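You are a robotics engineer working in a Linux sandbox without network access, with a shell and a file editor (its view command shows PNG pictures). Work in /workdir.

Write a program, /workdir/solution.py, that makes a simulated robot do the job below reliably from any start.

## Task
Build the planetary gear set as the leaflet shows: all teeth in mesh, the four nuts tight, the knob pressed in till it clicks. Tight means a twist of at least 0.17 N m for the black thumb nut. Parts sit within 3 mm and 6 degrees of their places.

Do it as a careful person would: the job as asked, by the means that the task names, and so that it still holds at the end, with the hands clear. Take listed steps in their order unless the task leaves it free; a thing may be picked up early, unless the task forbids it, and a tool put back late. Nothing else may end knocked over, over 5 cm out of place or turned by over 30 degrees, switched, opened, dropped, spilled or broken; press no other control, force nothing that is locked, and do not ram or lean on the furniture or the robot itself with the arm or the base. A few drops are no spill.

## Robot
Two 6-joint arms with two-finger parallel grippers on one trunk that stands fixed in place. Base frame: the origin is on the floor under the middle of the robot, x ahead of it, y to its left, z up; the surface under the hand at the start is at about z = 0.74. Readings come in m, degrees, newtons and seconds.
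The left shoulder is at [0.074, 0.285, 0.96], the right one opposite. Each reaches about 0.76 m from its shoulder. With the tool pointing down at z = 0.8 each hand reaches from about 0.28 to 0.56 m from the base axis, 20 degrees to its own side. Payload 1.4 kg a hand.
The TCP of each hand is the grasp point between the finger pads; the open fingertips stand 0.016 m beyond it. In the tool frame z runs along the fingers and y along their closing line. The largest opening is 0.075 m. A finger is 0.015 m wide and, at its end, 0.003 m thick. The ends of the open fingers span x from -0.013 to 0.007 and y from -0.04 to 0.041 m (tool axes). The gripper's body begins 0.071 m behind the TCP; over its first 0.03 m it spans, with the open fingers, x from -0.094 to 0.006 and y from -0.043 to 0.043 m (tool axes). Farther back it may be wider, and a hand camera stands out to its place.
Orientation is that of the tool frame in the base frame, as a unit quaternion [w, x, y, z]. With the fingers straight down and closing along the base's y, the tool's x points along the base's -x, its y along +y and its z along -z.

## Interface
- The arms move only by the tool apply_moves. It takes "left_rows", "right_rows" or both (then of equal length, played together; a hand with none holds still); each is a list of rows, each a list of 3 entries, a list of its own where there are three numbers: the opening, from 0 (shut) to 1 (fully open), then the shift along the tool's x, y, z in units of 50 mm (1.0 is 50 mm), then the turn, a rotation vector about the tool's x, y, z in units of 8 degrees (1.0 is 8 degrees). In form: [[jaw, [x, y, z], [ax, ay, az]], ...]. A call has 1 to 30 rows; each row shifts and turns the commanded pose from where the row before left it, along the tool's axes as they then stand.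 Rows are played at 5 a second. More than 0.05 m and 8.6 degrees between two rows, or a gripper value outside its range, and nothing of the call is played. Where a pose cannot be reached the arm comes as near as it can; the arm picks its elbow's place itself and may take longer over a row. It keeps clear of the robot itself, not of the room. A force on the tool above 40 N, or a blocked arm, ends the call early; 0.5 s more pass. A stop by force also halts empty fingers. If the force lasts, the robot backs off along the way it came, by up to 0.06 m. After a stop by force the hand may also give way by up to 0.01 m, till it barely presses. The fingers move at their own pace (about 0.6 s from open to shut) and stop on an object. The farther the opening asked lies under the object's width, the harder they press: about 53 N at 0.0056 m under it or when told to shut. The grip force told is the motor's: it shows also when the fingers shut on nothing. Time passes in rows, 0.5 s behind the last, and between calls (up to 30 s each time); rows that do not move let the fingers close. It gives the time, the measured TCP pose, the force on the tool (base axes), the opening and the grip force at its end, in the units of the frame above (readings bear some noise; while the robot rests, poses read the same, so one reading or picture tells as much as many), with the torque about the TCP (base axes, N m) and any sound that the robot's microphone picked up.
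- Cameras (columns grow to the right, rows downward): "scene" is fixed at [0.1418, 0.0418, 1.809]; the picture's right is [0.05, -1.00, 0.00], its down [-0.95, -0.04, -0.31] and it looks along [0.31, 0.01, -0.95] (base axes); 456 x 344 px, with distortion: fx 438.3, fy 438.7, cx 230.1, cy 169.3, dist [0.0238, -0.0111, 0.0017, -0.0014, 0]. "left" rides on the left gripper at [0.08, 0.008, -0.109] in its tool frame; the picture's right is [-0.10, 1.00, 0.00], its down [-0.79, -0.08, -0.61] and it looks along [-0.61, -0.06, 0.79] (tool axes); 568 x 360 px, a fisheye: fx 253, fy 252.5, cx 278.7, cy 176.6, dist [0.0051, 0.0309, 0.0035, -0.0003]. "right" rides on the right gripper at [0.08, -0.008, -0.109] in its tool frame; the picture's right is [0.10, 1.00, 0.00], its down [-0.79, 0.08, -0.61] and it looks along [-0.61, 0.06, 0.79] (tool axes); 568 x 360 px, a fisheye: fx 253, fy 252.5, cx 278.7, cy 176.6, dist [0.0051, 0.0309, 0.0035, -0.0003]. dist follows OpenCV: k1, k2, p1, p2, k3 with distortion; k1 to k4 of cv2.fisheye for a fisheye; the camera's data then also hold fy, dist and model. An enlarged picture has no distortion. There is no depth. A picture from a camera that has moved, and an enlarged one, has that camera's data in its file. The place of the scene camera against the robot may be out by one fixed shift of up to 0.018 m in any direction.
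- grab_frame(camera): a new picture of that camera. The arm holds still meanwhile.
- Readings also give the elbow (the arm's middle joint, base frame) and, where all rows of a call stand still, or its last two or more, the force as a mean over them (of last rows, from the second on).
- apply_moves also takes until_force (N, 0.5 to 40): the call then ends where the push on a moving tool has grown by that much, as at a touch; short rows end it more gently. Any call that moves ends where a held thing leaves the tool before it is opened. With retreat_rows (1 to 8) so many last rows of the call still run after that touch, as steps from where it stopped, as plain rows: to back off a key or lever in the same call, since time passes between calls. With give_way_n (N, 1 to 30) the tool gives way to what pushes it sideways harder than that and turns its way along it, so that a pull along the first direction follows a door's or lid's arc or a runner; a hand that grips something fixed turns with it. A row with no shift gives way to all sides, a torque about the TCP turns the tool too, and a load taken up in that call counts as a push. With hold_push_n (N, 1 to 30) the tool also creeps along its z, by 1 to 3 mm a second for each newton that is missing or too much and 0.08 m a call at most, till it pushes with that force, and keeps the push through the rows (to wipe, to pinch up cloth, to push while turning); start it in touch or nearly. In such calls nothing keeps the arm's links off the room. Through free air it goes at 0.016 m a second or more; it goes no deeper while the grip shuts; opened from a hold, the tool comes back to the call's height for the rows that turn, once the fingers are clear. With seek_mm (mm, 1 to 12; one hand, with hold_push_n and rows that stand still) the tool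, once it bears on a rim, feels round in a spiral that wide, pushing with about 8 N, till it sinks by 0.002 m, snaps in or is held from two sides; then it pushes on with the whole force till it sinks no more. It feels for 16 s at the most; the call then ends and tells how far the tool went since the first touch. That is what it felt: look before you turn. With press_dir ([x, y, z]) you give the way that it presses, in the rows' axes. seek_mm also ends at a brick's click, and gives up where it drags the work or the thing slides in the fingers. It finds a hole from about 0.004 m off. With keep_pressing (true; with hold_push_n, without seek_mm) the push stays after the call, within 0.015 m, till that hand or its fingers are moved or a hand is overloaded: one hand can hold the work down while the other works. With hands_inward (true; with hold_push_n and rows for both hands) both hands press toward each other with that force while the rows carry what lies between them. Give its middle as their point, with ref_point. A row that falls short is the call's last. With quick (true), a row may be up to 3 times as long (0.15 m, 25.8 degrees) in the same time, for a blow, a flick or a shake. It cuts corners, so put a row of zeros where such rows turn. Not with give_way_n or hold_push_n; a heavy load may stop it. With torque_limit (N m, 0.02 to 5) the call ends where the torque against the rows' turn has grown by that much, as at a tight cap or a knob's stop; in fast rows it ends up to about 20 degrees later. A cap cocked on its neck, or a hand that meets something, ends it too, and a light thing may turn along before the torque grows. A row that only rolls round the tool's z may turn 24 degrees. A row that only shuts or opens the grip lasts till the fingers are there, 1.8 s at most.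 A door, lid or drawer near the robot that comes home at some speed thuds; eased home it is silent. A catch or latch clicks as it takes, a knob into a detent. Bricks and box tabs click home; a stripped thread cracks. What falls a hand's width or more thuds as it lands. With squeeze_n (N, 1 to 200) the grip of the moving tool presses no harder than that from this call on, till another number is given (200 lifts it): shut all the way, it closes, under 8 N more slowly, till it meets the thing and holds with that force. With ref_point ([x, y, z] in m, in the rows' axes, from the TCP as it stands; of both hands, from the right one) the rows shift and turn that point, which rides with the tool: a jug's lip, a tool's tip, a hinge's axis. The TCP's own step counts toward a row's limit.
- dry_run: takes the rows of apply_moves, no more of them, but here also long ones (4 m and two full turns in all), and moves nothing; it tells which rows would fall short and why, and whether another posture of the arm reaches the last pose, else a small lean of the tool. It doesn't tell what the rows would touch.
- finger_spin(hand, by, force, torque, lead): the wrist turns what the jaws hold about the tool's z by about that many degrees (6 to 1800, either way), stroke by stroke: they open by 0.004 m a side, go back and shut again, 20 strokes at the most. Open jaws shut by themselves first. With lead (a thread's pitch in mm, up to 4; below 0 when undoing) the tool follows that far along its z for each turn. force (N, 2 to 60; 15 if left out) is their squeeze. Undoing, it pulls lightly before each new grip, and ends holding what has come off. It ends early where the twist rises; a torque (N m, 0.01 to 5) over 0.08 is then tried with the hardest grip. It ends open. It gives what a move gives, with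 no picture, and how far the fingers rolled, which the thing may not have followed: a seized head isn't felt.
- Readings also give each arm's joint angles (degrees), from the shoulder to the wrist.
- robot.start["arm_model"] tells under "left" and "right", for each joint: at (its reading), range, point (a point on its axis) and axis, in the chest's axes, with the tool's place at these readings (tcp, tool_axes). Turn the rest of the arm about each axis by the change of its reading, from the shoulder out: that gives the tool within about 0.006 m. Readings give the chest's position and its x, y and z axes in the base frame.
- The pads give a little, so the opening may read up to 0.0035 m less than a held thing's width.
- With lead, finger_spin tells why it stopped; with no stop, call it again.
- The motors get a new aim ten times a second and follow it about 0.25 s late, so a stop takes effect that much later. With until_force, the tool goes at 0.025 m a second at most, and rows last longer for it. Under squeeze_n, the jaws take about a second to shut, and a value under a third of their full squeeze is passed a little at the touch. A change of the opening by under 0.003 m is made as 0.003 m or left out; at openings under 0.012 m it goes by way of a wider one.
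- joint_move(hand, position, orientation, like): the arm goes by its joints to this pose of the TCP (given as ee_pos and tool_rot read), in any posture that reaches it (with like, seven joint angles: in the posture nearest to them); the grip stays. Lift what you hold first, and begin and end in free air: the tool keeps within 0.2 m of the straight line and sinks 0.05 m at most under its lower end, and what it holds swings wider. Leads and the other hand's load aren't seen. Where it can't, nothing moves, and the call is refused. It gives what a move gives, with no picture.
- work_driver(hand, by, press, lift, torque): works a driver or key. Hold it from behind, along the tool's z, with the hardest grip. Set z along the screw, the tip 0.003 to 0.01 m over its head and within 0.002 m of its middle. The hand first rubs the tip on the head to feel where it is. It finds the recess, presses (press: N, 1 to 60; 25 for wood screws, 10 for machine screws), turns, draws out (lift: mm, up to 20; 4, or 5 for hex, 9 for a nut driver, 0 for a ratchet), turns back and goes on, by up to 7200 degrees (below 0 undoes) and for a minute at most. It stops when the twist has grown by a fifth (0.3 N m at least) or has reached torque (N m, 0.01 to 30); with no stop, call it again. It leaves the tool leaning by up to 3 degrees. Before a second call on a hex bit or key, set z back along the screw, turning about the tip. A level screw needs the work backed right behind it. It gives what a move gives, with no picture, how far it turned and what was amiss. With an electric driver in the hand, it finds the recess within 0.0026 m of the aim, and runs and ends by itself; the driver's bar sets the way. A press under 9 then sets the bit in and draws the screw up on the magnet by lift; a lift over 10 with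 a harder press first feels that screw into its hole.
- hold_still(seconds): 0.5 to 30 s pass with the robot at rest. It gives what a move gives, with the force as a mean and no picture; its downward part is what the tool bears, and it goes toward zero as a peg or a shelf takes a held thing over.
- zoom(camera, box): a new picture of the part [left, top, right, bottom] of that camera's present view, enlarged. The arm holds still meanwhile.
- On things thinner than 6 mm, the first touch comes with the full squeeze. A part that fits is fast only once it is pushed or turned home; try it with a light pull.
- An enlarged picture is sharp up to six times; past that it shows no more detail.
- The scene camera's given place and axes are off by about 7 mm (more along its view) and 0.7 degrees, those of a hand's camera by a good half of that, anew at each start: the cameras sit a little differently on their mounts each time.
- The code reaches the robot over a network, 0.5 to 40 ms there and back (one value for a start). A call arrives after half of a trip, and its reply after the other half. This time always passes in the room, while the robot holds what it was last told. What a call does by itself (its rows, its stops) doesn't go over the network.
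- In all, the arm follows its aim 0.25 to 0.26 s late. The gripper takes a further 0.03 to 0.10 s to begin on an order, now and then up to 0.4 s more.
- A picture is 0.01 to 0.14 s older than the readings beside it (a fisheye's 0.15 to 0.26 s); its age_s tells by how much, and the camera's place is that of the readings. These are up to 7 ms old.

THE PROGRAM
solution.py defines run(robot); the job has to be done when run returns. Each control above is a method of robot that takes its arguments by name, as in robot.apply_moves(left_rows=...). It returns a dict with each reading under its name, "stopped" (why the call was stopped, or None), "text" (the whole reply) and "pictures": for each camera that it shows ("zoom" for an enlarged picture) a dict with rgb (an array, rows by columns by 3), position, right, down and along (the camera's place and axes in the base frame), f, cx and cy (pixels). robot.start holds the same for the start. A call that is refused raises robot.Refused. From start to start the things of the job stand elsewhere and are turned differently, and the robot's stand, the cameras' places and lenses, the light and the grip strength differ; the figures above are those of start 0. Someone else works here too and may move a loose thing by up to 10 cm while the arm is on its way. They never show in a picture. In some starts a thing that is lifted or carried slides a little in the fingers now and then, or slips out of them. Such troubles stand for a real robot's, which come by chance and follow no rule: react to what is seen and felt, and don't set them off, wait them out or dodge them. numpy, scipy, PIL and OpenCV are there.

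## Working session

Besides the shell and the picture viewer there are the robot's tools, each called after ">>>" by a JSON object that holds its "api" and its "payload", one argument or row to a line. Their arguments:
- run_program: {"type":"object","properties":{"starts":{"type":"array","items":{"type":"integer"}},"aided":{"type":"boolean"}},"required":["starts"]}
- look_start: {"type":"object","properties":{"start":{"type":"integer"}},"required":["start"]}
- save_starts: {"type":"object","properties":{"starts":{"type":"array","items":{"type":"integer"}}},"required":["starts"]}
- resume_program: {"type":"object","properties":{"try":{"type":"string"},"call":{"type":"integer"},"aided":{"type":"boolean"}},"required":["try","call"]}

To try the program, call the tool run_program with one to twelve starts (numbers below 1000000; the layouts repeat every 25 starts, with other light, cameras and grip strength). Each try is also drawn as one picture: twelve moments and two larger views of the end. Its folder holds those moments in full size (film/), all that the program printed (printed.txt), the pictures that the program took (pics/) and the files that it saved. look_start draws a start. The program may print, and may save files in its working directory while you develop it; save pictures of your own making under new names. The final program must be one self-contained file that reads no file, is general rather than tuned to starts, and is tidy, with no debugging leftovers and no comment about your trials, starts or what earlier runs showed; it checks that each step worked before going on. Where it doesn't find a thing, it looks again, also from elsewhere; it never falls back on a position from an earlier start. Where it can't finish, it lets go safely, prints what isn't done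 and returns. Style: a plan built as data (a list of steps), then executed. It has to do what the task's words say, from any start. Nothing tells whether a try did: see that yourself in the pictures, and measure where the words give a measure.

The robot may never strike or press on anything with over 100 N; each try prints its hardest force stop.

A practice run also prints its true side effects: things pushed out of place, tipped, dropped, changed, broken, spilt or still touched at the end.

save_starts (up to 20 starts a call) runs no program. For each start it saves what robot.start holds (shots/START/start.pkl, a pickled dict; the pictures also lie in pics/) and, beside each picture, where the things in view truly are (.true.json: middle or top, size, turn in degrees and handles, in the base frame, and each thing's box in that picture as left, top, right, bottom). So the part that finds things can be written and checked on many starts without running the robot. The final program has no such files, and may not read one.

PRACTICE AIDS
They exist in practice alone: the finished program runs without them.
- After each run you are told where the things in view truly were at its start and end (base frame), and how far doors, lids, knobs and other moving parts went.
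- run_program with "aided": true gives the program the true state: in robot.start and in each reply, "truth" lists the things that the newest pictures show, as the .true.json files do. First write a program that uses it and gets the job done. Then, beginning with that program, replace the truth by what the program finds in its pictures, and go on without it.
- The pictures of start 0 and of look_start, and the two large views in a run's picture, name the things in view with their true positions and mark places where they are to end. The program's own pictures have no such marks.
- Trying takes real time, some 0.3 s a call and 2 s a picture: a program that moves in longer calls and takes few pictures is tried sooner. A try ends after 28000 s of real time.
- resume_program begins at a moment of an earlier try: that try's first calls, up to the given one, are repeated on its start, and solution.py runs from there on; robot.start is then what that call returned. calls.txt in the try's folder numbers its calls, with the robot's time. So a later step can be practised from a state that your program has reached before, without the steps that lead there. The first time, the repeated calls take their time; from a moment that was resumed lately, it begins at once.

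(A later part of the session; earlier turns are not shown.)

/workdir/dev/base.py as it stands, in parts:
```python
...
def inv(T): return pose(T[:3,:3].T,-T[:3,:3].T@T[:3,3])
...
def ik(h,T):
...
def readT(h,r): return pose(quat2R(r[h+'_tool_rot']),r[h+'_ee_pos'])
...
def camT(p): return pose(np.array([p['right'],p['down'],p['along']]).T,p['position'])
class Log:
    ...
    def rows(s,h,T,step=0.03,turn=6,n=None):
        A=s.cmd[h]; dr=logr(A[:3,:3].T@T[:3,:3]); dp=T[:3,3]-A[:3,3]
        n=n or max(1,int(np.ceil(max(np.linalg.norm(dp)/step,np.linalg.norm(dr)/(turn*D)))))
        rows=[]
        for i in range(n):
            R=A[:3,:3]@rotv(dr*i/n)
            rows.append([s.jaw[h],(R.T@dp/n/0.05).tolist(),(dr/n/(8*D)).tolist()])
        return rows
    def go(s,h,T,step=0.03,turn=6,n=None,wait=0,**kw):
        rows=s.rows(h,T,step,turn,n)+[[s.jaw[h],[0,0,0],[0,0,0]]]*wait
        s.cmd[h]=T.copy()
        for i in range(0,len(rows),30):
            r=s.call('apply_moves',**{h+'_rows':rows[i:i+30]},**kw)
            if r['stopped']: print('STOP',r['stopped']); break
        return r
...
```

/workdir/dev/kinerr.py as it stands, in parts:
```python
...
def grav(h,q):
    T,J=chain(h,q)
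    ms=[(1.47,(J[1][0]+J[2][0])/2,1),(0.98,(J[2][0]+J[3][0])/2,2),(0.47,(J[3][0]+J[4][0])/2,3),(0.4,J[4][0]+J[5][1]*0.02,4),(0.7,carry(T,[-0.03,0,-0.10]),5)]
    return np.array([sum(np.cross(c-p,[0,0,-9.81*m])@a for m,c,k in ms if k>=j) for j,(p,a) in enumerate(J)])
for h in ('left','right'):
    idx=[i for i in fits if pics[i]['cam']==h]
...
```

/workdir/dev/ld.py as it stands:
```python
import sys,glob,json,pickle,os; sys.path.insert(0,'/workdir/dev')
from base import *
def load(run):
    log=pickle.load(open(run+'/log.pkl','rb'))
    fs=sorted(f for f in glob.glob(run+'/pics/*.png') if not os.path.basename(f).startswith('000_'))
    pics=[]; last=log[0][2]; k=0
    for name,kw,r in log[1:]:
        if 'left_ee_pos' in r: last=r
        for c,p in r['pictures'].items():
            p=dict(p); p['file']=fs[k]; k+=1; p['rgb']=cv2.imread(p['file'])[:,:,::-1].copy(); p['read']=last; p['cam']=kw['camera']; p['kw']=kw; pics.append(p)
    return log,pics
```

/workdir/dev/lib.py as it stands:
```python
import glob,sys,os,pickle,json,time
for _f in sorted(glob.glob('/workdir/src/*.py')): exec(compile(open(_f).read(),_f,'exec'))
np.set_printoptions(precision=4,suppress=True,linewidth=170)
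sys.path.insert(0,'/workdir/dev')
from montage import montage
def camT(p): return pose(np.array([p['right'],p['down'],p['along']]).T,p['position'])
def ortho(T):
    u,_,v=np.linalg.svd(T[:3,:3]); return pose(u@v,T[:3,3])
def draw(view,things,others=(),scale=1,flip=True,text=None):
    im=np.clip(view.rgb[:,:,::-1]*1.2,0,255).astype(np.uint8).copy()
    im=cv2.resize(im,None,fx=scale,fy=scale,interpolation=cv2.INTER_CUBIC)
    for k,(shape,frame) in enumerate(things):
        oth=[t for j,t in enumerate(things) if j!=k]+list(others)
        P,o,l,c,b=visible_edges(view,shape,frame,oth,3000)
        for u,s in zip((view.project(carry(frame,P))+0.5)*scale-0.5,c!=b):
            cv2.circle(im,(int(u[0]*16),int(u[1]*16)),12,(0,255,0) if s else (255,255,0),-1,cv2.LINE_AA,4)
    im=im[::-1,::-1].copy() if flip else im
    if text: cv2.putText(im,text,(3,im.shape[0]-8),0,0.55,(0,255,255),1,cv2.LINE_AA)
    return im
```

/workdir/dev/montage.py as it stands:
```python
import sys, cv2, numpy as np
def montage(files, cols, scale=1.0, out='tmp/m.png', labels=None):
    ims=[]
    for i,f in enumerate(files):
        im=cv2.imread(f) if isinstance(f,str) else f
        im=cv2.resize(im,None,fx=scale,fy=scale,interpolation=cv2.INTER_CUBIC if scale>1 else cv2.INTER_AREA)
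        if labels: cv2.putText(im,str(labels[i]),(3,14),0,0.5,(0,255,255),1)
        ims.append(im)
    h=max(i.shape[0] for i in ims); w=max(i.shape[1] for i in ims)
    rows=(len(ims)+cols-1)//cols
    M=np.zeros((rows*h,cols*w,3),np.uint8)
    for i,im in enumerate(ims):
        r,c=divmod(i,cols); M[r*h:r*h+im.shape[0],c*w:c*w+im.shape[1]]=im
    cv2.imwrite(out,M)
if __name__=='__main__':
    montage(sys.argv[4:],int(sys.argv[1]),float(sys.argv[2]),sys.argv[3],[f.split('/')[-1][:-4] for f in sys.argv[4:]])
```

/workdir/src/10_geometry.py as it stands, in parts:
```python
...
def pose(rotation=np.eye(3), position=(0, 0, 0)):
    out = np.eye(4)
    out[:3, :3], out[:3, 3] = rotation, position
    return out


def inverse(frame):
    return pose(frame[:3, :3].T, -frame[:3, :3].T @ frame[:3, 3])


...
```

View /workdir/tmp/m.png

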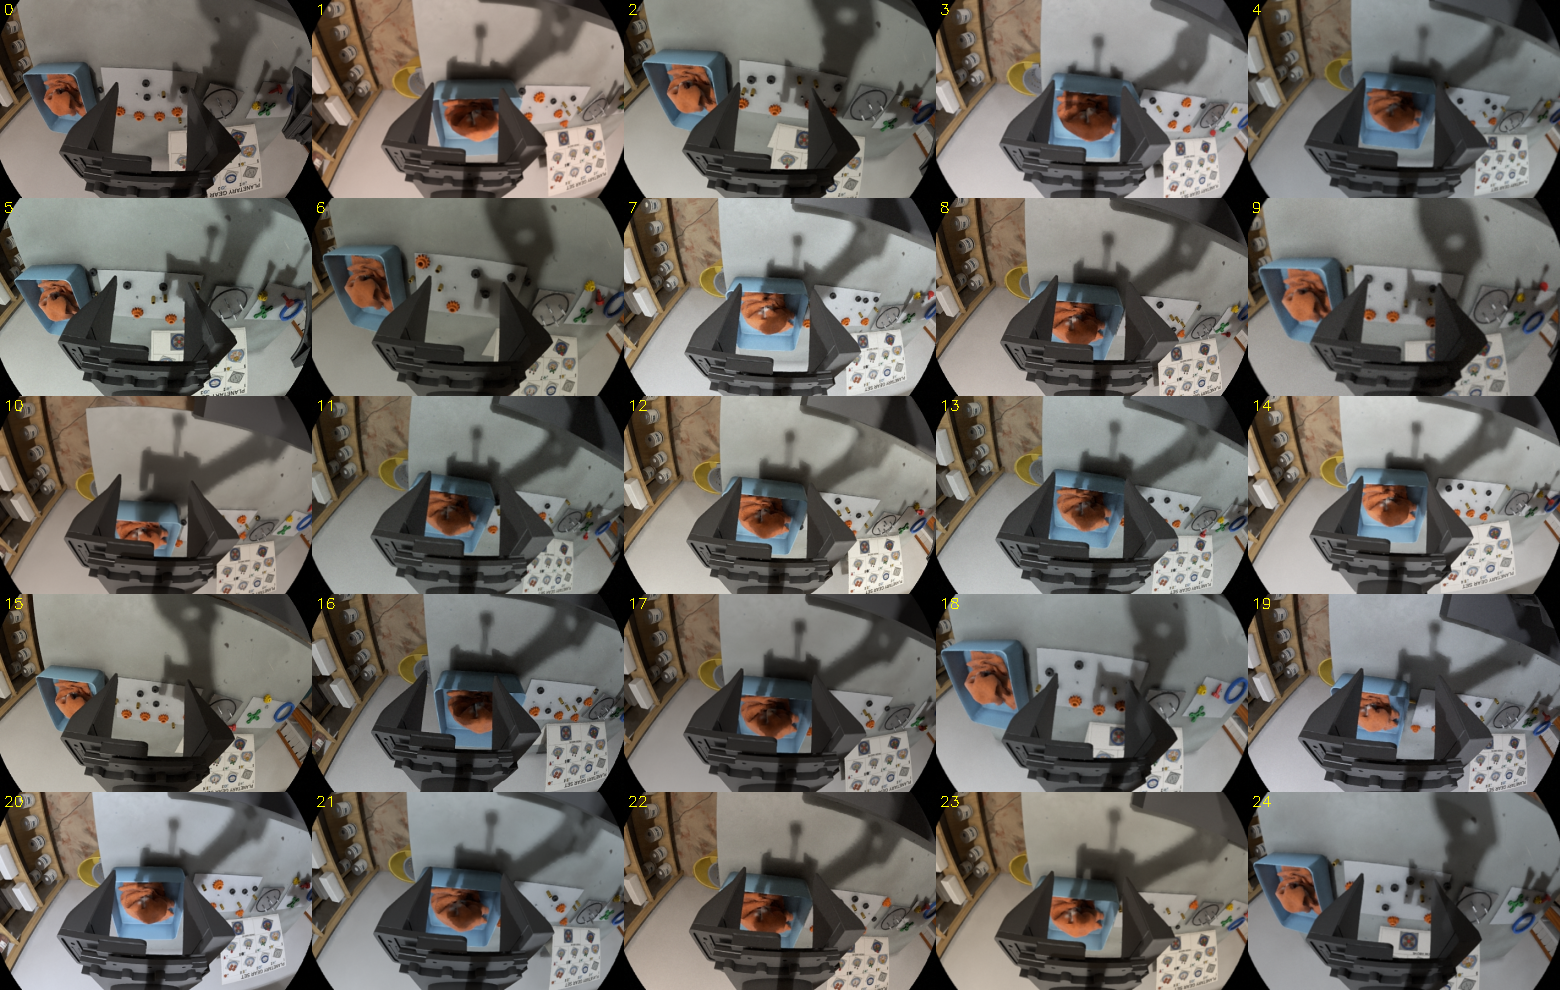

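```bash
cd /workdir/dev && OMP_NUM_THREADS=1 python - <<'EOF'
from lib import *
import ld
log,pics=ld.load('/workdir/runs/006_start0')
ims=[np.clip(255*(pics[i]['rgb'][:,:,::-1]/255.)**0.6*1.15,0,255).astype(np.uint8) for i in (10,11,12,13)]
montage(ims,2,1.3,'/workdir/tmp/m.png')
EOF
```

```text
(no output)
```

View /workdir/tmp/m.png

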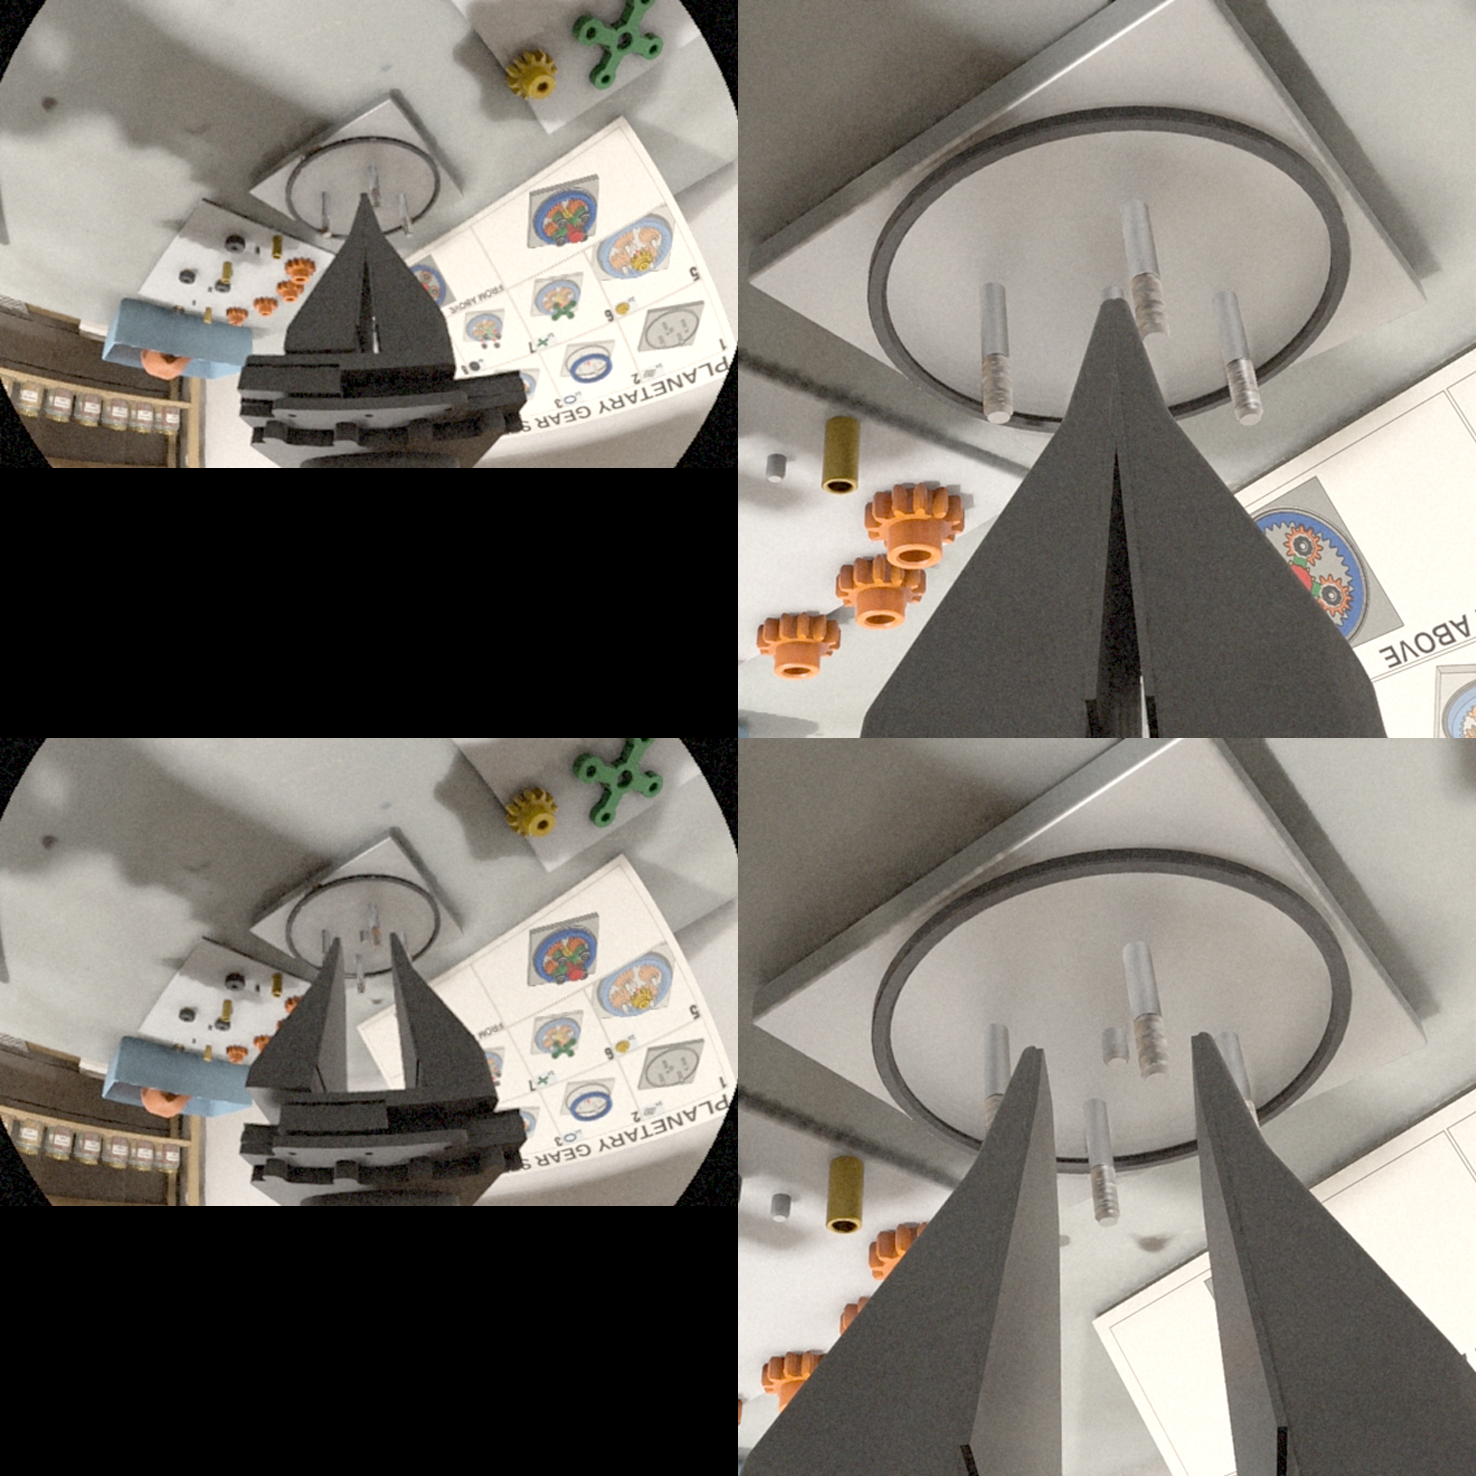

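```bash
cd /workdir/dev && OMP_NUM_THREADS=1 python - <<'EOF'
from lib import *
import ld, base as B
log,pics=ld.load('/workdir/runs/008_start0')
r=log[10][2]; print({k:v for k,v in r.items() if k not in('cmd','text','pictures')})
print({k:v for k,v in pics[5].items() if k not in('rgb','read')})
print(log[11][2].keys())
for k in range(25):
    t=json.load(open(f'/workdir/shots/{k}/pics/000_scene.true.json'))['things']; b=[x for x in t if x['name']=='gear base'][0]
    s=pickle.load(open(f'/workdir/shots/{k}/start.pkl','rb'))
    print(k,b['foot_top_z'],b['centre'][:2],b['yaw'],np.round(s['left_ee_pos'],2),np.round(s['right_ee_pos'],2),s['chest position'])
EOF
```

```text
{'stopped': None, '2.45 times; it has an f, cx and cy of its own': '', 'wall': 0.6809897422790527}
{'position': array([0.4244, 0.203 , 0.9666]), 'right': array([0.9993, 0.0373, 0.0082]), 'down': array([ 0.0123, -0.5171,  0.8558]), 'along': array([ 0.0363, -0.8551, -0.5172]), 'f': 520.9, 'cx': 353.3, 'cy': 495.3, 'age_s': 0.239, 'file': '/workdir/runs/008_start0/pics/045_zoom.png', 'cam': 'left', 'kw': {'camera': 'left', 'box': [148, 0, 363, 201]}}
dict_keys(['stopped', 'text', 't', 'left_ee_pos', 'left_tool_rot', 'left_contact_force', 'left_mean force', 'left_torque', 'left_grip_width', 'left_finger_force', 'left_joint angles', 'left_elbow', 'right_ee_pos', 'right_tool_rot', 'right_contact_force', 'right_mean force', 'right_torque', 'right_grip_width', 'right_finger_force', 'right_joint angles', 'right_elbow', "left joints allow a turn about the tool's z of", 'chest position', 'chest axes', 'pictures', 'cmd', 'wall'])
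0 [0.74, 0.799] [0.513, -0.01] -9.0 [0.27 0.03 0.96] [ 0.31 -0.25  1.01] [0.0001, -0.0, 0.9599]
1 [0.74, 0.799] [0.525, 0.148] 57.0 [0.31 0.12 0.96] [ 0.27 -0.46  0.96] [-0.0001, 0.0, 0.9599]
2 [0.74, 0.799] [0.484, 0.109] -88.0 [0.31 0.12 0.96] [ 0.33 -0.22  0.96] [0.0002, 0.0, 0.9601]
3 [0.74, 0.799] [0.485, 0.043] -86.0 [0.28 0.43 1.  ] [ 0.29 -0.56  0.96] [-0.0002, -0.0001, 0.9601]
4 [0.74, 0.799] [0.54, 0.092] -84.0 [0.31 0.11 0.96] [ 0.26 -0.47  1.01] [-0.0002, -0.0002, 0.96]
5 [0.74, 0.799] [0.5, 0.0] -90.0 [0.27 0.02 0.96] [ 0.3  -0.26  0.96] [-0.0, 0.0001, 0.9602]
6 [0.74, 0.799] [0.528, 0.113] -87.0 [0.35 0.18 0.96] [ 0.36 -0.17  0.96] [0.0, 0.0001, 0.96]
7 [0.74, 0.799] [0.543, 0.102] -84.0 [0.32 0.09 0.96] [ 0.26 -0.47  1.02] [0.0001, -0.0, 0.9601]
8 [0.74, 0.799] [0.54, 0.116] -89.0 [0.3  0.15 1.02] [ 0.26 -0.46  0.96] [0.0, -0.0, 0.9599]
9 [0.74, 0.799] [0.495, 0.123] -90.0 [0.32 0.11 0.96] [ 0.34 -0.19  0.96] [0.0, -0.0, 0.9599]
10 [0.74, 0.799] [0.585, 0.05] -90.0 [0.29 0.42 0.96] [ 0.23 -0.5   0.96] [-0.0001, 0.0, 0.9601]
11 [0.74, 0.799] [0.506, 0.098] -90.0 [0.32 0.09 0.96] [ 0.25 -0.48  0.99] [-0.0002, -0.0, 0.96]
12 [0.74, 0.799] [0.54, 0.113] -6.0 [0.32 0.08 0.96] [ 0.25 -0.48  0.98] [-0.0002, 0.0, 0.9598]
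13 [0.74, 0.799] [0.517, 0.093] -91.0 [0.3  0.14 0.96] [ 0.26 -0.47  0.99] [-0.0001, 0.0001, 0.96]
14 [0.74, 0.799] [0.496, 0.119] -93.0 [0.31 0.11 0.96] [ 0.26 -0.46  1.  ] [0.0001, -0.0, 0.9599]
15 [0.74, 0.799] [0.544, 0.139] -98.0 [0.26 0.46 1.02] [ 0.29 -0.16  1.02] [-0.0001, 0.0, 0.9599]
16 [0.74, 0.799] [0.506, 0.158] -102.0 [0.3  0.14 0.96] [ 0.27 -0.46  0.96] [0.0002, 0.0, 0.9601]
17 [0.74, 0.799] [0.512, 0.099] -78.0 [0.3  0.14 1.01] [ 0.26 -0.47  0.96] [-0.0, -0.0001, 0.9601]
18 [0.74, 0.799] [0.551, 0.039] 4.0 [0.28 0.44 0.96] [ 0.36 -0.23  0.96] [0.0001, 0.0002, 0.9598]
19 [0.74, 0.799] [0.481, 0.01] -94.0 [0.27 0.04 0.96] [ 0.23 -0.5   1.01] [-0.0001, 0.0002, 0.9599]
20 [0.74, 0.799] [0.523, 0.09] -88.0 [0.31 0.13 0.96] [ 0.26 -0.47  1.01] [-0.0001, 0.0001, 0.9598]
21 [0.74, 0.799] [0.523, 0.118] -92.0 [0.3  0.14 0.96] [ 0.26 -0.46  0.96] [-0.0001, -0.0001, 0.9598]
22 [0.74, 0.799] [0.515, 0.119] -92.0 [0.32 0.11 0.96] [ 0.26 -0.47  0.96] [-0.0, 0.0001, 0.96]
23 [0.74, 0.799] [0.5, 0.05] -90.0 [0.28 0.43 1.01] [ 0.24 -0.49  0.96] [-0.0001, 0.0, 0.9601]
24 [0.74, 0.799] [0.551, 0.061] -4.0 [0.31 0.13 1.  ] [ 0.36 -0.21  0.96] [-0.0, -0.0002, 0.96]
```

```bash
cd /workdir/dev && OMP_NUM_THREADS=1 python - <<'EOF'
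from lib import *
import ld, base as B
log,pics=ld.load('/workdir/runs/008_start0')
r=log[11][2]; print(r['text']); print(repr(r['left_tool_rot']),repr(r['left_ee_pos']))
print(log[10][2]['text'])
# lag analysis
from kinerr import grav
EOF
python - <<'EOF'
import sys; sys.path.insert(0,'/workdir/dev')
import os; os.environ['OMP_NUM_THREADS']='1'
src=open('/workdir/dev/kinerr.py').read(); exec(src[:src.index("for h in ('left','right'):")])
for h in ('left','right'):
    prev=None; rows=[]
    for name,kw,r in log[1:]:
        if name=='apply_moves' and h+'_rows' in kw and np.abs(kw[h+'_rows'][-1][1]).sum()==0:
            qc=B.ik(h,r['cmd'][h]); q=B.ik(h,B.readT(h,r))
            w=kw[h+'_rows'][-3]; Tp=r['cmd'][h]@inverse(pose(rot(np.array(w[2])*8*DEG),np.array(w[1])*0.05))
            qp=B.ik(h,Tp)
            if qc is not None and q is not None and qp is not None: rows.append((qc-q,qc-qp,grav(h,q)))
    L,V,G=(np.array(x) for x in zip(*rows))
    for j in range(6):
        m=np.abs(V[:,j])>0.7*DEG
        A=np.c_[np.ones(m.sum()),np.sign(V[m,j]),G[m,j]-G[m,j].mean(),V[m,j]/DEG]
        x=np.linalg.lstsq(A,L[m,j]/DEG,rcond=None)[0]
        print(h,j+1,m.sum(),x.round(3),'rms',(A@x-L[m,j]/DEG).std().round(3))
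EOF
```

```text
t: 50.6
left_ee_pos: [0.4291, 0.0891, 0.8931]
left_tool_rot: [0.128, 0.648, 0.74, -0.13]
left_contact_force: [1.5, -0.7, 0.5]
left_mean force: [1.68, -0.71, 0.25]
left_torque: [0.0, -0.01, 0.01]
left_grip_width: 0.075
left_finger_force: 0.1
left_joint angles: [27.3, 31.1, 0.0, 83.9, 53.8, 72.0, -53.3]
left_elbow: [0.1991, 0.2281, 1.1859]
right_ee_pos: [0.3009, -0.3201, 0.9794]
right_tool_rot: [-0.002, 0.001, 1.0, -0.001]
right_contact_force: [-0.2, 0.3, 0.5]
right_mean force: [0.35, 0.21, -0.11]
right_torque: [-0.02, 0.01, -0.05]
right_grip_width: 0.075
right_finger_force: 0.1
right_joint angles: [-4.0, 3.0, 0.0, 101.6, 75.5, 90.1, -3.9]
right_elbow: [0.0939, -0.3021, 1.2239]
left joints allow a turn about the tool's z of: [60.0, -180.0]
chest position: [0.0001, -0.0, 0.9599]
chest axes: [[1.0, 0.0, 0.0], [0.0, 1.0, 0.0], [0.0, 0.0, 1.0]]
[0.128, 0.648, 0.74, -0.13] [0.4291, 0.0891, 0.8931]
2.45 times; it has an f, cx and cy of its own
left fk check 5.551115123125783e-16 g range [ 0.      6.0761  4.6993 -0.2451 -0.2005 -0.0296] [ 0.     12.073   5.3348  0.5499  0.2219  0.0312]
off+cam rms [0.98 1.1  1.12 0.71 0.59 0.21] med [0.65 0.7  0.62 0.23 0.18 0.14]
  W 0.21 [-6.8  5.2  0.7] off [-0.52  0.19  1.01  0.64 -2.65  4.69] cam [-0.06  0.06  0.24] [-2.5 -2.5 -2.1]
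  grav [0. 0. 0. 0. 0. 0.] dir [0. 0. 0. 0. 0. 0.] sign [0. 0. 0. 0. 0. 0.] scale [0. 0. 0. 0. 0. 0.]
+grav rms [0.66 1.07 0.95 0.75 0.54 0.2 ] med [0.32 0.67 0.41 0.18 0.16 0.13]
+dir rms [0.66 0.74 1.02 0.71 0.54 0.19] med [0.35 0.4  0.35 0.14 0.14 0.11]
  W 0.41 [-3.   2.3  0.1] off [-0.51  1.77 -1.81  1.5  -2.62  4.48] cam [-0.27  0.17  0.28] [-2.8 -4.6 -1.2]
  grav [ 0.   -0.05  0.15  1.03  0.08 -1.09] dir [-0.19 -0.07 -0.01 -0.   -0.11 -0.1 ] sign [0. 0. 0. 0. 0. 0.] scale [0. 0. 0. 0. 0. 0.]
+grav+sign rms [0.59 1.06 0.92 0.79 0.54 0.2 ] med [0.38 0.48 0.4  0.2  0.15 0.12]
+grav+scale rms [0.63 1.01 1.08 0.69 0.54 0.15] med [0.36 0.52 0.34 0.16 0.17 0.11]
all rms [0.46 0.64 1.09 0.68 0.53 0.16] med [0.18 0.39 0.36 0.11 0.15 0.08]
  W 0.43 [-1.9  1.5  0.4] off [-1.06  1.44 -1.33  0.98 -2.64  4.49] cam [-0.1   0.13  0.25] [-2.6 -3.2 -3.4]
  grav [ 0.   -0.02  0.12  0.14  2.63 -0.13] dir [-0.15 -0.03  0.03 -0.03 -0.08 -0.06] sign [ 0.    0.81 -0.75  0.24 -0.03 -0.85] scale [-1.46 -0.91  0.1   0.54  1.84 -0.3 ]
  sd [0.2  2.44 2.47 0.44 0.04 0.5 ] [3.   0.1  0.14 0.42 1.   2.98] [0.02 0.02 0.02 0.02 0.04 0.04] [3.   2.41 2.42 0.05 0.13 0.39]
all2 rms [0.48 0.61 1.06 0.67 0.53 0.16] med [0.2  0.37 0.41 0.12 0.17 0.06]
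right fk check 3.3306690738754696e-16 g range [ 0.      8.0314  4.805  -0.1103 -0.298  -0.0279] [ 0.     11.9445  5.4636  0.7089  0.2741  0.0275]
off+cam rms [0.82 0.69 0.72 0.18 0.21 0.23] med [0.54 0.48 0.41 0.12 0.08 0.13]
  W -0.4 [-3.  -2.7  0.9] off [-0.53  0.35  0.73  1.05  1.5   2.49] cam [ 0.34 -0.06  0.03] [-0.8 -4.4  4.6]
  grav [0. 0. 0. 0. 0. 0.] dir [0. 0. 0. 0. 0. 0.] sign [0. 0. 0. 0. 0. 0.] scale [0. 0. 0. 0. 0. 0.]
+grav rms [0.71 0.68 0.67 0.18 0.15 0.23] med [0.35 0.33 0.4  0.08 0.09 0.13]
+dir rms [0.52 0.53 0.59 0.19 0.15 0.21] med [0.27 0.22 0.26 0.07 0.08 0.14]
  W -0.4 [-1.2 -1.1  0.4] off [-0.53  1.06 -1.63  1.39  1.52  2.47] cam [ 0.28 -0.02  0.06] [-0.7 -5.1  5.2]
  grav [ 0.   -0.02  0.26  0.5   0.4   0.39] dir [-0.1  -0.06 -0.02 -0.03 -0.02  0.01] sign [0. 0. 0. 0. 0. 0.] scale [0. 0. 0. 0. 0. 0.]
+grav+sign rms [0.59 0.67 0.67 0.19 0.14 0.23] med [0.38 0.34 0.32 0.1  0.06 0.15]
+grav+scale rms [0.78 0.63 0.64 0.17 0.15 0.22] med [0.35 0.35 0.33 0.08 0.1  0.14]
all rms [0.5  0.41 0.61 0.17 0.15 0.22] med [0.28 0.15 0.26 0.09 0.07 0.13]
  W -0.48 [-0.8 -0.6  0.3] off [-0.18  0.96 -1.12  0.81  1.52  2.52] cam [ 0.33 -0.05  0.05] [-0.7 -4.3  4.2]
  grav [ 0.   -0.05  0.18  0.41  0.12 -0.03] dir [-0.09 -0.04 -0.03 -0.03 -0.02  0.01] sign [ 0.    0.54 -0.63  0.11  0.19 -0.13] scale [-0.78  0.45  0.46  0.76  0.56  0.  ]
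  sd [0.23 2.47 2.51 0.43 0.04 0.5 ] [3.   0.14 0.19 0.36 0.87 2.98] [0.02 0.02 0.03 0.03 0.03 0.04] [3.   2.42 2.43 0.05 0.07 0.4 ]
all2 rms [0.28 0.44 0.5  0.19 0.16 0.22] med [0.21 0.24 0.26 0.09 0.07 0.12]Traceback (most recent call last):
  File "<stdin>", line 9, in <module>
IndexError: list index out of range
```

```bash
cd /workdir/dev && OMP_NUM_THREADS=1 python - <<'EOF'
src=open('/workdir/dev/kinerr.py').read(); exec(src[:src.index("for h in ('left','right'):")])
for h in ('left','right'):
    prev=None; rows=[]
    for name,kw,r in log[1:]:
        if name=='apply_moves' and h+'_rows' in kw and len(kw[h+'_rows'])>2 and np.abs(kw[h+'_rows'][-1][1]).sum()==0:
            qc=B.ik(h,r['cmd'][h]); q=B.ik(h,B.readT(h,r))
            w=kw[h+'_rows'][-3]; Tp=r['cmd'][h]@inverse(pose(rot(np.array(w[2])*8*DEG),np.array(w[1])*0.05))
            qp=B.ik(h,Tp)
            if qc is not None and q is not None and qp is not None: rows.append((qc-q,qc-qp,grav(h,q)))
    L,V,G=(np.array(x) for x in zip(*rows))
    for j in range(6):
        m=np.abs(V[:,j])>0.7*DEG
        A=np.c_[np.ones(m.sum()),np.sign(V[m,j]),G[m,j]-G[m,j].mean(),V[m,j]/DEG]
        x=np.linalg.lstsq(A,L[m,j]/DEG,rcond=None)[0]
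        print(h,j+1,m.sum(),x.round(3),'rms',(A@x-L[m,j]/DEG).std().round(3))
EOF
cat /workdir/runs/005_start0/printed.txt | cut -c1-200 | head -50
```

```text
left 1 31 [ 0.131  0.259  0.    -0.061] rms 0.133
left 2 42 [ 0.135  0.709  0.031 -0.006] rms 0.293
left 3 45 [-0.479  0.515  0.238 -0.009] rms 0.48
left 4 48 [ 0.221  0.363 -0.744 -0.017] rms 0.31
left 5 36 [ 0.114  0.416 -0.36  -0.012] rms 0.159
left 6 39 [ 0.236  0.205 -3.104  0.034] rms 0.174
right 1 26 [-0.005  0.152  0.    -0.025] rms 0.088
right 2 39 [ 0.011  0.626 -0.009  0.045] rms 0.217
right 3 43 [-0.173  0.377  0.37   0.029] rms 0.4
right 4 48 [-0.072  0.359  0.001  0.013] rms 0.311
right 5 33 [ 0.061  0.265 -0.456  0.016] rms 0.15
right 6 39 [-0.065  0.315 -0.921  0.015] rms 0.157
/workdir/runs/005_start0 ['.link', 'solution.py', 'printed.txt', 'pics']
start t 0.0 p [0.2724 0.032  0.9626] dp [0. 0. 0.] dq [0. 0. 0. 0. 0. 0.] q [-46.4  21.4  82.9  75.1  -0.3 -46.3] F [0.2, 0.1, 0.4] M [-0.02, -0.03, -0.01] w 0.075 0.0
zero t 0.9 p [0.2725 0.032  0.9626] dp [0.1 0.  0. ] dq [-0.03 -0.06  0.07 -0.08 -0.08 -0.03] q [-46.4  21.4  82.9  75.1  -0.4 -46.3] F [0.5, 0.0, -0.1] M [0.01, 0.01, -0.01] w 0.075 0.1
zero t 1.8 p [0.2725 0.032  0.9626] dp [0.1 0.  0. ] dq [-0.04 -0.05  0.05 -0.08 -0.08  0.08] q [-46.4  21.4  82.9  75.1  -0.4 -46.3] F [-0.3, 0.3, 1.2] M [0.03, -0.01, -0.02] w 0.075 0.0
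go t 3.5 p [0.402  0.0993 0.8651] dp [ 2.  -0.7  5.1] dq [-0.04 -0.58 -0.3   0.15 -0.29 -0.21] q [-30.5  30.8  90.8  47.6  -0.5  -0.7] F [1.6, -0.3, 0.7] M [0.02, 0.05, 0.06] w 0.075 0.1
hold t 6.0 p [0.402  0.0992 0.8648] dp [ 2.  -0.8  4.8] dq [-0.05 -0.55 -0.28  0.1  -0.3  -0.22] q [-30.5  30.8  90.8  47.6  -0.5  -0.8] F [0.3, -0.4, 0.9] M [0.0, 0.01, 0.03] w 0.075 0.1
zero t 7.0 p [0.402  0.0993 0.8647] dp [ 2.  -0.7  4.7] dq [-0.04 -0.56 -0.25  0.07 -0.29 -0.21] q [-30.5  30.8  90.9  47.6  -0.5  -0.8] F [-1.2, 0.1, 0.6] M [-0.01, 0.04, 0.04] w 0.075 0.1
ax0 1 t 7.7 p [0.4025 0.0996 0.8646] dp [ 1.5 -0.4  4.6] dq [-0.09 -0.64 -0.09  0.02 -0.41 -0.24] q [-30.4  30.9  90.9  47.6  -0.5  -0.6] F [-0.9, -0.4, -0.2] M [0.03, 0.03, 0.02] w 0.075 0.1
ax0 1 t 8.3 p [0.4024 0.0996 0.8646] dp [ 0.4 -0.4  4.6] dq [-0.16 -0.84  0.23 -0.09 -0.43 -0.32] q [-30.5  30.9  90.8  47.6  -0.5  -0.7] F [-0.4, 0.7, 0.7] M [0.04, 0.01, 0.01] w 0.075 0.1
ax0 1 t 9.1 p [0.4023 0.1    0.8625] dp [-0.7  0.   2.5] dq [-0.21 -0.72  0.53 -0.27 -0.48 -0.37] q [-30.4  31.2  90.9  47.6  -0.5  -0.6] F [-1.4, 0.6, -0.3] M [-0.01, 0.02, 0.04] w 0.075 0.0
ax0 1 t 9.8 p [0.4025 0.1004 0.8621] dp [-1.5  0.4  2.1] dq [-0.22 -0.88  0.88 -0.46 -0.48 -0.37] q [-30.4  31.2  90.8  47.6  -0.5  -0.6] F [-2.3, 1.2, -0.3] M [0.01, 0.0, 0.01] w 0.075 0.1
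ax0 1 t 10.5 p [0.4047 0.0994 0.8614] dp [-0.3 -0.6  1.4] dq [-0.25 -0.3   0.14 -0.07 -0.4  -0.08] q [-30.3  31.9  90.   47.8  -0.5  -0.2] F [-0.3, 0.2, -0.4] M [0.02, -0.01, 0.04] w 0.075 0.2
ax0 1 t 11.2 p [0.4048 0.0993 0.8615] dp [-1.2 -0.7  1.5] dq [-0.32 -0.46  0.38 -0.15 -0.42 -0.26] q [-30.3  31.9  90.   47.8  -0.5  -0.2] F [-0.7, 0.5, -0.5] M [0.03, 0.01, 0.02] w 0.075 0.1
ax0 1 t 11.9 p [0.4061 0.0996 0.8612] dp [-0.9 -0.4  1.2] dq [-0.27 -0.52  0.54 -0.37 -0.44 -0.21] q [-30.3  32.   89.8  47.8  -0.5  -0.1] F [-0.4, 0.5, -0.1] M [0.0, -0.01, 0.0] w 0.075 0.0
ax0 1 t 12.6 p [0.4072 0.0993 0.8616] dp [-0.8 -0.7  1.6] dq [-0.36 -0.57  0.53 -0.38 -0.6  -0.28] q [-30.2  32.3  89.4  47.9  -0.5  -0.1] F [-0.7, 0.6, -0.4] M [0.02, 0.03, -0.01] w 0.075 0.0
ax0 1 t 13.3 p [0.4092 0.0991 0.8618] dp [ 0.2 -0.9  1.8] dq [-0.27 -0.41  0.22 -0.27 -0.47 -0.2 ] q [-30.1  32.6  88.9  48.1  -0.5  -0. ] F [-1.0, -0.1, -0.6] M [0.0, -0.02, -0.01] w 0.075 0.1
ax0 1 t 14.0 p [0.4103 0.0992 0.8619] dp [ 0.3 -0.8  1.9] dq [-0.25 -0.41  0.2  -0.25 -0.46 -0.18] q [-30.   32.8  88.5  48.2  -0.5   0.1] F [-1.7, 1.1, 0.3] M [0.0, -0.04, -0.01] w 0.075 0.2
ax0 -1 t 14.7 p [0.4104 0.0991 0.8621] dp [ 1.4 -0.9  2.1] dq [-0.19 -0.21 -0.17 -0.08 -0.45 -0.12] q [-30.   32.7  88.5  48.2  -0.5   0.1] F [-2.1, 0.6, 0.8] M [-0.02, -0.02, 0.03] w 0.075 0.0
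ax0 -1 t 15.4 p [0.4104 0.0991 0.8623] dp [ 2.4 -0.9  2.3] dq [-0.12 -0.03 -0.5   0.07 -0.44 -0.05] q [-30.   32.7  88.5  48.2  -0.4   0.1] F [0.3, -0.2, -0.5] M [0.04, 0.0, 0.01] w 0.075 0.2
ax0 -1 t 16.1 p [0.4096 0.0991 0.8615] dp [ 2.6 -0.9  1.5] dq [-0.16  0.09 -0.5  -0.02 -0.55  0.03] q [-30.1  32.7  88.7  48.2  -0.5   0.1] F [1.1, 0.3, 0.0] M [-0.02, -0.05, -0.01] w 0.075 0.0
ax0 -1 t 16.8 p [0.4081 0.1003 0.8601] dp [2.1 0.3 0.1] dq [-0.01  0.26 -0.44  0.08 -0.44  0.16] q [-30.1  32.7  89.   48.2  -0.5   0.1] F [0.8, -0.7, 1.0] M [-0.02, -0.02, 0.02] w 0.075 0.0
ax0 -1 t 17.5 p [0.4066 0.1    0.8592] dp [ 1.6  0.  -0.8] dq [-0.1   0.49 -0.59  0.25 -0.5   0.08] q [-30.2  32.7  89.3  48.1  -0.5   0.1] F [-0.3, 0.9, 0.0] M [0.02, 0.0, 0.0] w 0.075 0.1
ax0 -1 t 18.2 p [0.4054 0.1007 0.8581] dp [ 1.4  0.7 -1.9] dq [-0.03  0.56 -0.43  0.14 -0.45  0.26] q [-30.2  32.7  89.5  48.2  -0.5   0.1] F [0.2, -0.9, 0.2] M [0.01, -0.01, 0.01] w 0.075 0.0
ax0 -1 t 18.9 p [0.4029 0.101  0.8565] dp [-0.1  1.  -3.5] dq [-0.09  0.8  -0.42  0.36 -0.45  0.19] q [-30.3  32.6  90.   48.1  -0.5  -0. ] F [1.8, -1.1, 1.1] M [-0.01, 0.02, -0.01] w 0.075 0.0
ax0 -1 t 19.6 p [0.4026 0.1014 0.8563] dp [ 0.6  1.4 -3.7] dq [ 0.    0.9  -0.52  0.37 -0.44  0.29] q [-30.3  32.6  90.1  48.1  -0.5  -0. ] F [1.6, -0.5, -0.1] M [0.03, 0.0, -0.01] w 0.075 0.0
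ax0 -1 t 20.3 p [0.4019 0.1019 0.8563] dp [ 0.9  1.9 -3.7] dq [ 0.09  0.9  -0.52  0.37 -0.42  0.37] q [-30.3  32.5  90.3  48.   -0.5  -0. ] F [0.6, 0.3, -0.8] M [0.02, 0.01, 0.0] w 0.075 0.1
ax0 -1 t 21.0 p [0.4009 0.1024 0.8564] dp [ 0.9  2.4 -3.6] dq [ 0.15  0.84 -0.45  0.35 -0.41  0.43] q [-30.3  32.2  90.7  47.9  -0.5  -0. ] F [1.7, -1.3, -0.2] M [-0.01, -0.03, -0.04] w 0.075 0.1
ax0 -1 t 21.7 p [0.3989 0.1026 0.8564] dp [-0.1  2.6 -3.6] dq [ 0.1   0.63 -0.13  0.23 -0.42  0.38] q [-30.4  31.8  91.3  47.7  -0.5  -0. ] F [1.7, -0.5, -0.1] M [0.03, 0.01, -0.03] w 0.075 0.1
ax0 -1 t 22.4 p [0.3989 0.1026 0.8563] dp [ 0.9  2.6 -3.7] dq [ 0.22  0.9  -0.51  0.44 -0.25  0.6 ] q [-30.4  31.8  91.3  47.7  -0.5  -0. ] F [0.1, -0.2, -0.4] M [0.0, 0.02, -0.02] w 0.075 0.1
ax0 -1 t 23.1 p [0.3973 0.1031 0.8568] dp [ 0.3  3.1 -3.2] dq [ 0.24  0.7  -0.32  0.44 -0.24  0.62] q [-30.5  31.5  91.7  47.6  -0.5  -0.1] F [1.5, -0.7, -1.0] M [0.02, -0.02, -0.02] w 0.075 0.2
ax0 -1 t 23.8 p [0.3965 0.1028 0.8567] dp [ 0.5  2.8 -3.3] dq [ 0.19  0.9  -0.6   0.67 -0.33  0.57] q [-30.5  31.4  91.9  47.6  -0.5  -0.2] F [0.6, -1.1, -0.3] M [0.03, 0.02, 0.02] w 0.075 0.0
ax0 -1 t 24.5 p [0.3958 0.1023 0.8568] dp [ 0.8  2.3 -3.2] dq [ 0.15  1.   -0.78  0.75 -0.34  0.53] q [-30.6  31.3  92.1  47.5  -0.5  -0.3] F [1.3, -1.1, 0.4] M [0.03, 0.0, 0.0] w 0.075 0.2
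ax0 -1 t 25.2 p [0.3952 0.1023 0.8566] dp [ 1.2  2.3 -3.4] dq [ 0.2   0.86 -0.52  0.37 -0.28  0.58] q [-30.7  31.1  92.4  47.2  -0.5  -0.3] F [0.8, -0.2, 0.6] M [-0.02, -0.02, -0.02] w 0.075 0.1
ax0 1 t 25.9 p [0.3951 0.1023 0.8566] dp [ 0.1  2.3 -3.4] dq [ 0.12  0.66 -0.21  0.26 -0.29  0.5 ] q [-30.7  31.1  92.4  47.2  -0.5  -0.3] F [0.6, 0.7, 0.2] M [0.02, -0.03, 0.0] w 0.075 0.1
ax0 1 t 26.6 p [0.3954 0.1026 0.8566] dp [-0.6  2.6 -3.4] dq [ 0.11  0.5   0.04  0.17 -0.3   0.38] q [-30.6  31.1  92.4  47.2  -0.5  -0.3] F [1.0, 0.1, 0.0] M [0.01, 0.0, -0.05] w 0.075 0.0
ax0 1 t 27.3 p [0.3953 0.1025 0.8566] dp [-1.7  2.5 -3.4] dq [ 0.01  0.32  0.33  0.07 -0.31  0.4 ] q [-30.7  31.1  92.4  47.2  -0.5  -0.3] F [0.0, 0.4, -0.5] M [-0.02, -0.02, 0.02] w 0.075 0.1
ax0 1 t 28.0 p [0.3954 0.1031 0.8568] dp [-2.6  3.1 -3.2] dq [ 0.03  0.08  0.66 -0.03 -0.32  0.3 ] q [-30.6  31.1  92.4  47.2  -0.4  -0.3] F [-0.4, -0.2, 0.3] M [0.03, 0.0, -0.02] w 0.075 0.1
ax0 1 t 28.7 p [0.3969 0.1021 0.8579] dp [-2.1  2.1 -2.1] dq [-0.08 -0.01  0.52 -0.02 -0.4   0.2 ] q [-30.6  31.1  92.1  47.3  -0.4  -0.3] F [-0.5, 1.1, -0.7] M [-0.01, -0.03, -0.01] w 0.075 0.2
ax0 1 t 29.4 p [0.399  0.1011 0.8598] dp [-1.   1.1 -0.2] dq [-0.13 -0.26  0.46 -0.18 -0.42  0.15] q [-30.6  31.1  91.6  47.3  -0.4  -0.3] F [0.2, 0.3, 0.2] M [0.01, -0.03, -0.04] w 0.075 0.0
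ax1 1 t 30.1 p [0.3993 0.1018 0.8596] dp [-0.7  0.8 -0.4] dq [-0.14 -0.17  0.36 -0.17 -0.43  0.04] q [-30.4  31.1  91.7  47.3  -0.4  -0.3] F [-0.5, 1.0, 0.6] M [0.02, -0.01, 0.01] w 0.075 0.2
ax1 1 t 30.8 p [0.3995 0.102  0.8597] dp [-0.5 -0.  -0.3] dq [-0.22 -0.05  0.16 -0.08 -0.44 -0.04] q [-30.4  31.1  91.7  47.3  -0.4  -0.2] F [0.5, -0.7, 0.1] M [0.01, -0.01, 0.02] w 0.075 0.0
ax1 1 t 31.5 p [0.3997 0.1025 0.8599] dp [-0.3 -0.5 -0.1] dq [-0.27  0.02 -0.01  0.01 -0.45 -0.09] q [-30.3  31.1  91.6  47.3  -0.4  -0.2] F [0.3, -0.3, 0.5] M [0.0, 0.0, 0.01] w 0.075 0.1
ax1 1 t 32.2 p [0.4003 0.1038 0.8596] dp [ 0.3 -0.2 -0.4] dq [-0.17  0.22 -0.24  0.15 -0.41 -0.11] q [-30.2  31.1  91.7  47.3  -0.4  -0. ] F [0.7, -0.9, 0.7] M [0.0, 0.01, 0.05] w 0.075 0.2
ax1 1 t 33.0 p [0.4004 0.104  0.8595] dp [ 0.4 -1.  -0.5] dq [-0.26  0.32 -0.39  0.19 -0.43 -0.19] q [-30.1  31.1  91.7  47.3  -0.4  -0. ] F [0.4, -0.3, 1.4] M [0.0, -0.01, 0.03] w 0.075 0.0
ax1 1 t 33.6 p [0.4002 0.1054 0.8589] dp [ 0.2 -0.6 -1.1] dq [-0.22  0.29 -0.19  0.02 -0.42 -0.16] q [-30.   31.1  91.8  47.3  -0.4   0.1] F [0.9, -0.9, 0.7] M [0.01, 0.0, -0.01] w 0.075 0.1
ax1 1 t 34.4 p [0.4005 0.1059 0.859 ] dp [ 0.5 -1.1 -1. ] dq [-0.31  0.41 -0.41  0.14 -0.55 -0.24] q [-29.9  31.1  91.8  47.3  -0.4   0.2] F [0.5, -0.7, 0.4] M [0.0, 0.03, 0.04] w 0.075 0.1
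ax1 1 t 35.1 p [0.4    0.1076 0.8582] dp [ 0.  -0.4 -1.8] dq [-0.24  0.51 -0.35  0.22 -0.48 -0.17] q [-29.7  31.1  92.1  47.3  -0.4   0.4] F [2.0, -0.4, 0.0] M [0.01, 0.02, 0.0] w 0.075 0.1
ax1 1 t 35.8 p [0.4    0.1089 0.8576] dp [ 0.  -0.1 -2.4] dq [-0.23  0.65 -0.43  0.3  -0.56 -0.19] q [-29.6  31.   92.3  47.2  -0.4   0.5] F [1.6, -0.7, -0.7] M [0.01, 0.04, 0.02] w 0.075 0.0
ax1 1 t 36.5 p [0.399 0.11  0.857] dp [-1. -0. -3.] dq [-0.27  0.7  -0.36  0.4  -0.5  -0.13] q [-29.5  31.   92.5  47.2  -0.4   0.6] F [1.0, -0.7, 0.2] M [0.02, -0.01, -0.02] w 0.075 0.0
ax1 -1 t 37.2 p [0.399  0.1099 0.8569] dp [-1.   0.9 -3.1] dq [-0.16  0.62 -0.21  0.33 -0.49 -0.02] q [-29.5  31.   92.5  47.2  -0.4   0.6] F [1.5, -0.5, -0.1] M [0.04, -0.03, -0.01] w 0.075 0.1
```

```bash
cd /workdir/dev && OMP_NUM_THREADS=1 python - <<'EOF'
import pickle,numpy as np
s=pickle.load(open('/workdir/shots/0/start.pkl','rb'))
for h in ('left','right'):
    m=s['arm_model'][h]
    print({k:(v if k!='joints' else None) for k,v in m.items()} if isinstance(m,dict) else m)
    for j in m.get('joints',[]): print('  ',j)
import base as B
for k in (0,1,2,3):
    s=pickle.load(open(f'/workdir/shots/{k}/start.pkl','rb'))
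    for h in ('left','right'):
        M=B.inv(B.readT(h,s))@B.camT(s['pictures'][h]); p=s['pictures'][h]
        print(k,h,M[:3,3].round(4),M[:3,:3].T.round(4).ravel(),p['f'],p['fy'],p['cx'],p['cy'],p['dist'])
EOF
```

```text
{'at': [46.43, 21.43, 0.0, 82.91, 75.1, 90.34, 46.28], 'range': [[-148.0, 173.0], [-88.0, 118.0], [0.0, 0.0], [2.0, 175.0], [-88.0, 88.0], [2.0, 178.0], [-118.0, 118.0]], 'point': [[0.06, 0.3, -0.0409], [0.0738, 0.2855, 0.0], [0.0738, 0.2855, 0.0], [0.1402, 0.2156, 0.2458], [0.3141, 0.0329, 0.2432], [0.3418, 0.0037, 0.1696], [0.315, 0.0322, 0.1339]], 'axis': [[0.0, 0.0, -1.0], [0.7246, 0.6892, 0.0], [0.0, 0.0, 0.0], [0.7246, 0.6892, 0.0], [0.7246, 0.6892, 0.0], [0.6892, -0.7246, 0.01], [-0.0112, 0.0031, 0.9999]], 'slides': [False, False, False, False, False, False, False], 'tcp': [0.2725, 0.0319, 0.0025], 'tool_axes': [[-0.9999, 0.0027, -0.0112], [0.0027, 1.0, -0.0031], [0.0112, -0.0031, -0.9999]]}
{'at': [9.77, 4.86, 0.0, 92.11, 82.79, 90.17, 9.68], 'range': [[-148.0, 173.0], [-88.0, 118.0], [0.0, 0.0], [2.0, 175.0], [-88.0, 88.0], [2.0, 178.0], [-118.0, 118.0]], 'point': [[0.06, -0.3, -0.0409], [0.0797, -0.2966, 0.0], [0.0797, -0.2966, 0.0], [0.1018, -0.2928, 0.2631], [0.3486, -0.2503, 0.2929], [0.3878, -0.2436, 0.219], [0.3491, -0.2503, 0.1836]], 'axis': [[0.0, 0.0, 1.0], [-0.1697, 0.9855, 0.0], [0.0, 0.0, 0.0], [-0.1697, 0.9855, 0.0], [-0.1697, 0.9855, 0.0], [-0.9855, -0.1697, -0.0042], [0.0046, -0.0022, -1.0]], 'slides': [False, False, False, False, False, False, False], 'tcp': [0.3057, -0.2507, 0.0524], 'tool_axes': [[-1.0, -0.0016, -0.0046], [-0.0016, 1.0, -0.0022], [0.0046, -0.0022, -1.0]]}
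0 left [ 0.0802  0.0072 -0.1095] [-0.0974  0.9952 -0.0004 -0.7865 -0.0772 -0.6127 -0.6099 -0.0593  0.7904] 253.0 252.5 278.7 176.6 [ 0.0051  0.0309  0.0035 -0.0003]
0 right [ 0.0799 -0.0078 -0.1095] [ 0.098   0.9951  0.0003 -0.788   0.0779 -0.6105 -0.6077  0.0596  0.7919] 253.0 252.5 278.7 176.6 [ 0.0051  0.0309  0.0035 -0.0003]
1 left [ 0.0811  0.0072 -0.1097] [-0.0966  0.9953 -0.0026 -0.7865 -0.0779 -0.6127 -0.6099 -0.0572  0.7904] 253.0 252.5 278.7 176.6 [ 0.0051  0.0309  0.0035 -0.0003]
1 right [ 0.0803 -0.0077 -0.1092] [ 0.099   0.9951  0.0004 -0.7864  0.0784 -0.6127 -0.6098  0.0603  0.7903] 253.0 252.5 278.7 176.6 [ 0.0051  0.0309  0.0035 -0.0003]
2 left [ 0.0798  0.0084 -0.1098] [-0.0969  0.9953  0.001  -0.7865 -0.0758 -0.613  -0.61   -0.0602  0.7901] 253.0 252.5 278.7 176.6 [ 0.0051  0.0309  0.0035 -0.0003]
2 right [ 0.0798 -0.0078 -0.1096] [ 0.0978  0.9952  0.0003 -0.7873  0.0775 -0.6117 -0.6088  0.0596  0.7911] 253.0 252.5 278.7 176.6 [ 0.0051  0.0309  0.0035 -0.0003]
3 left [ 0.0798  0.0072 -0.1098] [-0.1001  0.995  -0.0007 -0.7874 -0.0796 -0.6113 -0.6083 -0.0606  0.7914] 253.0 252.5 278.7 176.6 [ 0.0051  0.0309  0.0035 -0.0003]
3 right [ 0.0806 -0.0078 -0.1094] [ 0.0965  0.9953 -0.0007 -0.7872  0.0759 -0.612  -0.609   0.0596  0.7909] 253.0 252.5 278.7 176.6 [ 0.0051  0.0309  0.0035 -0.0003]
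```

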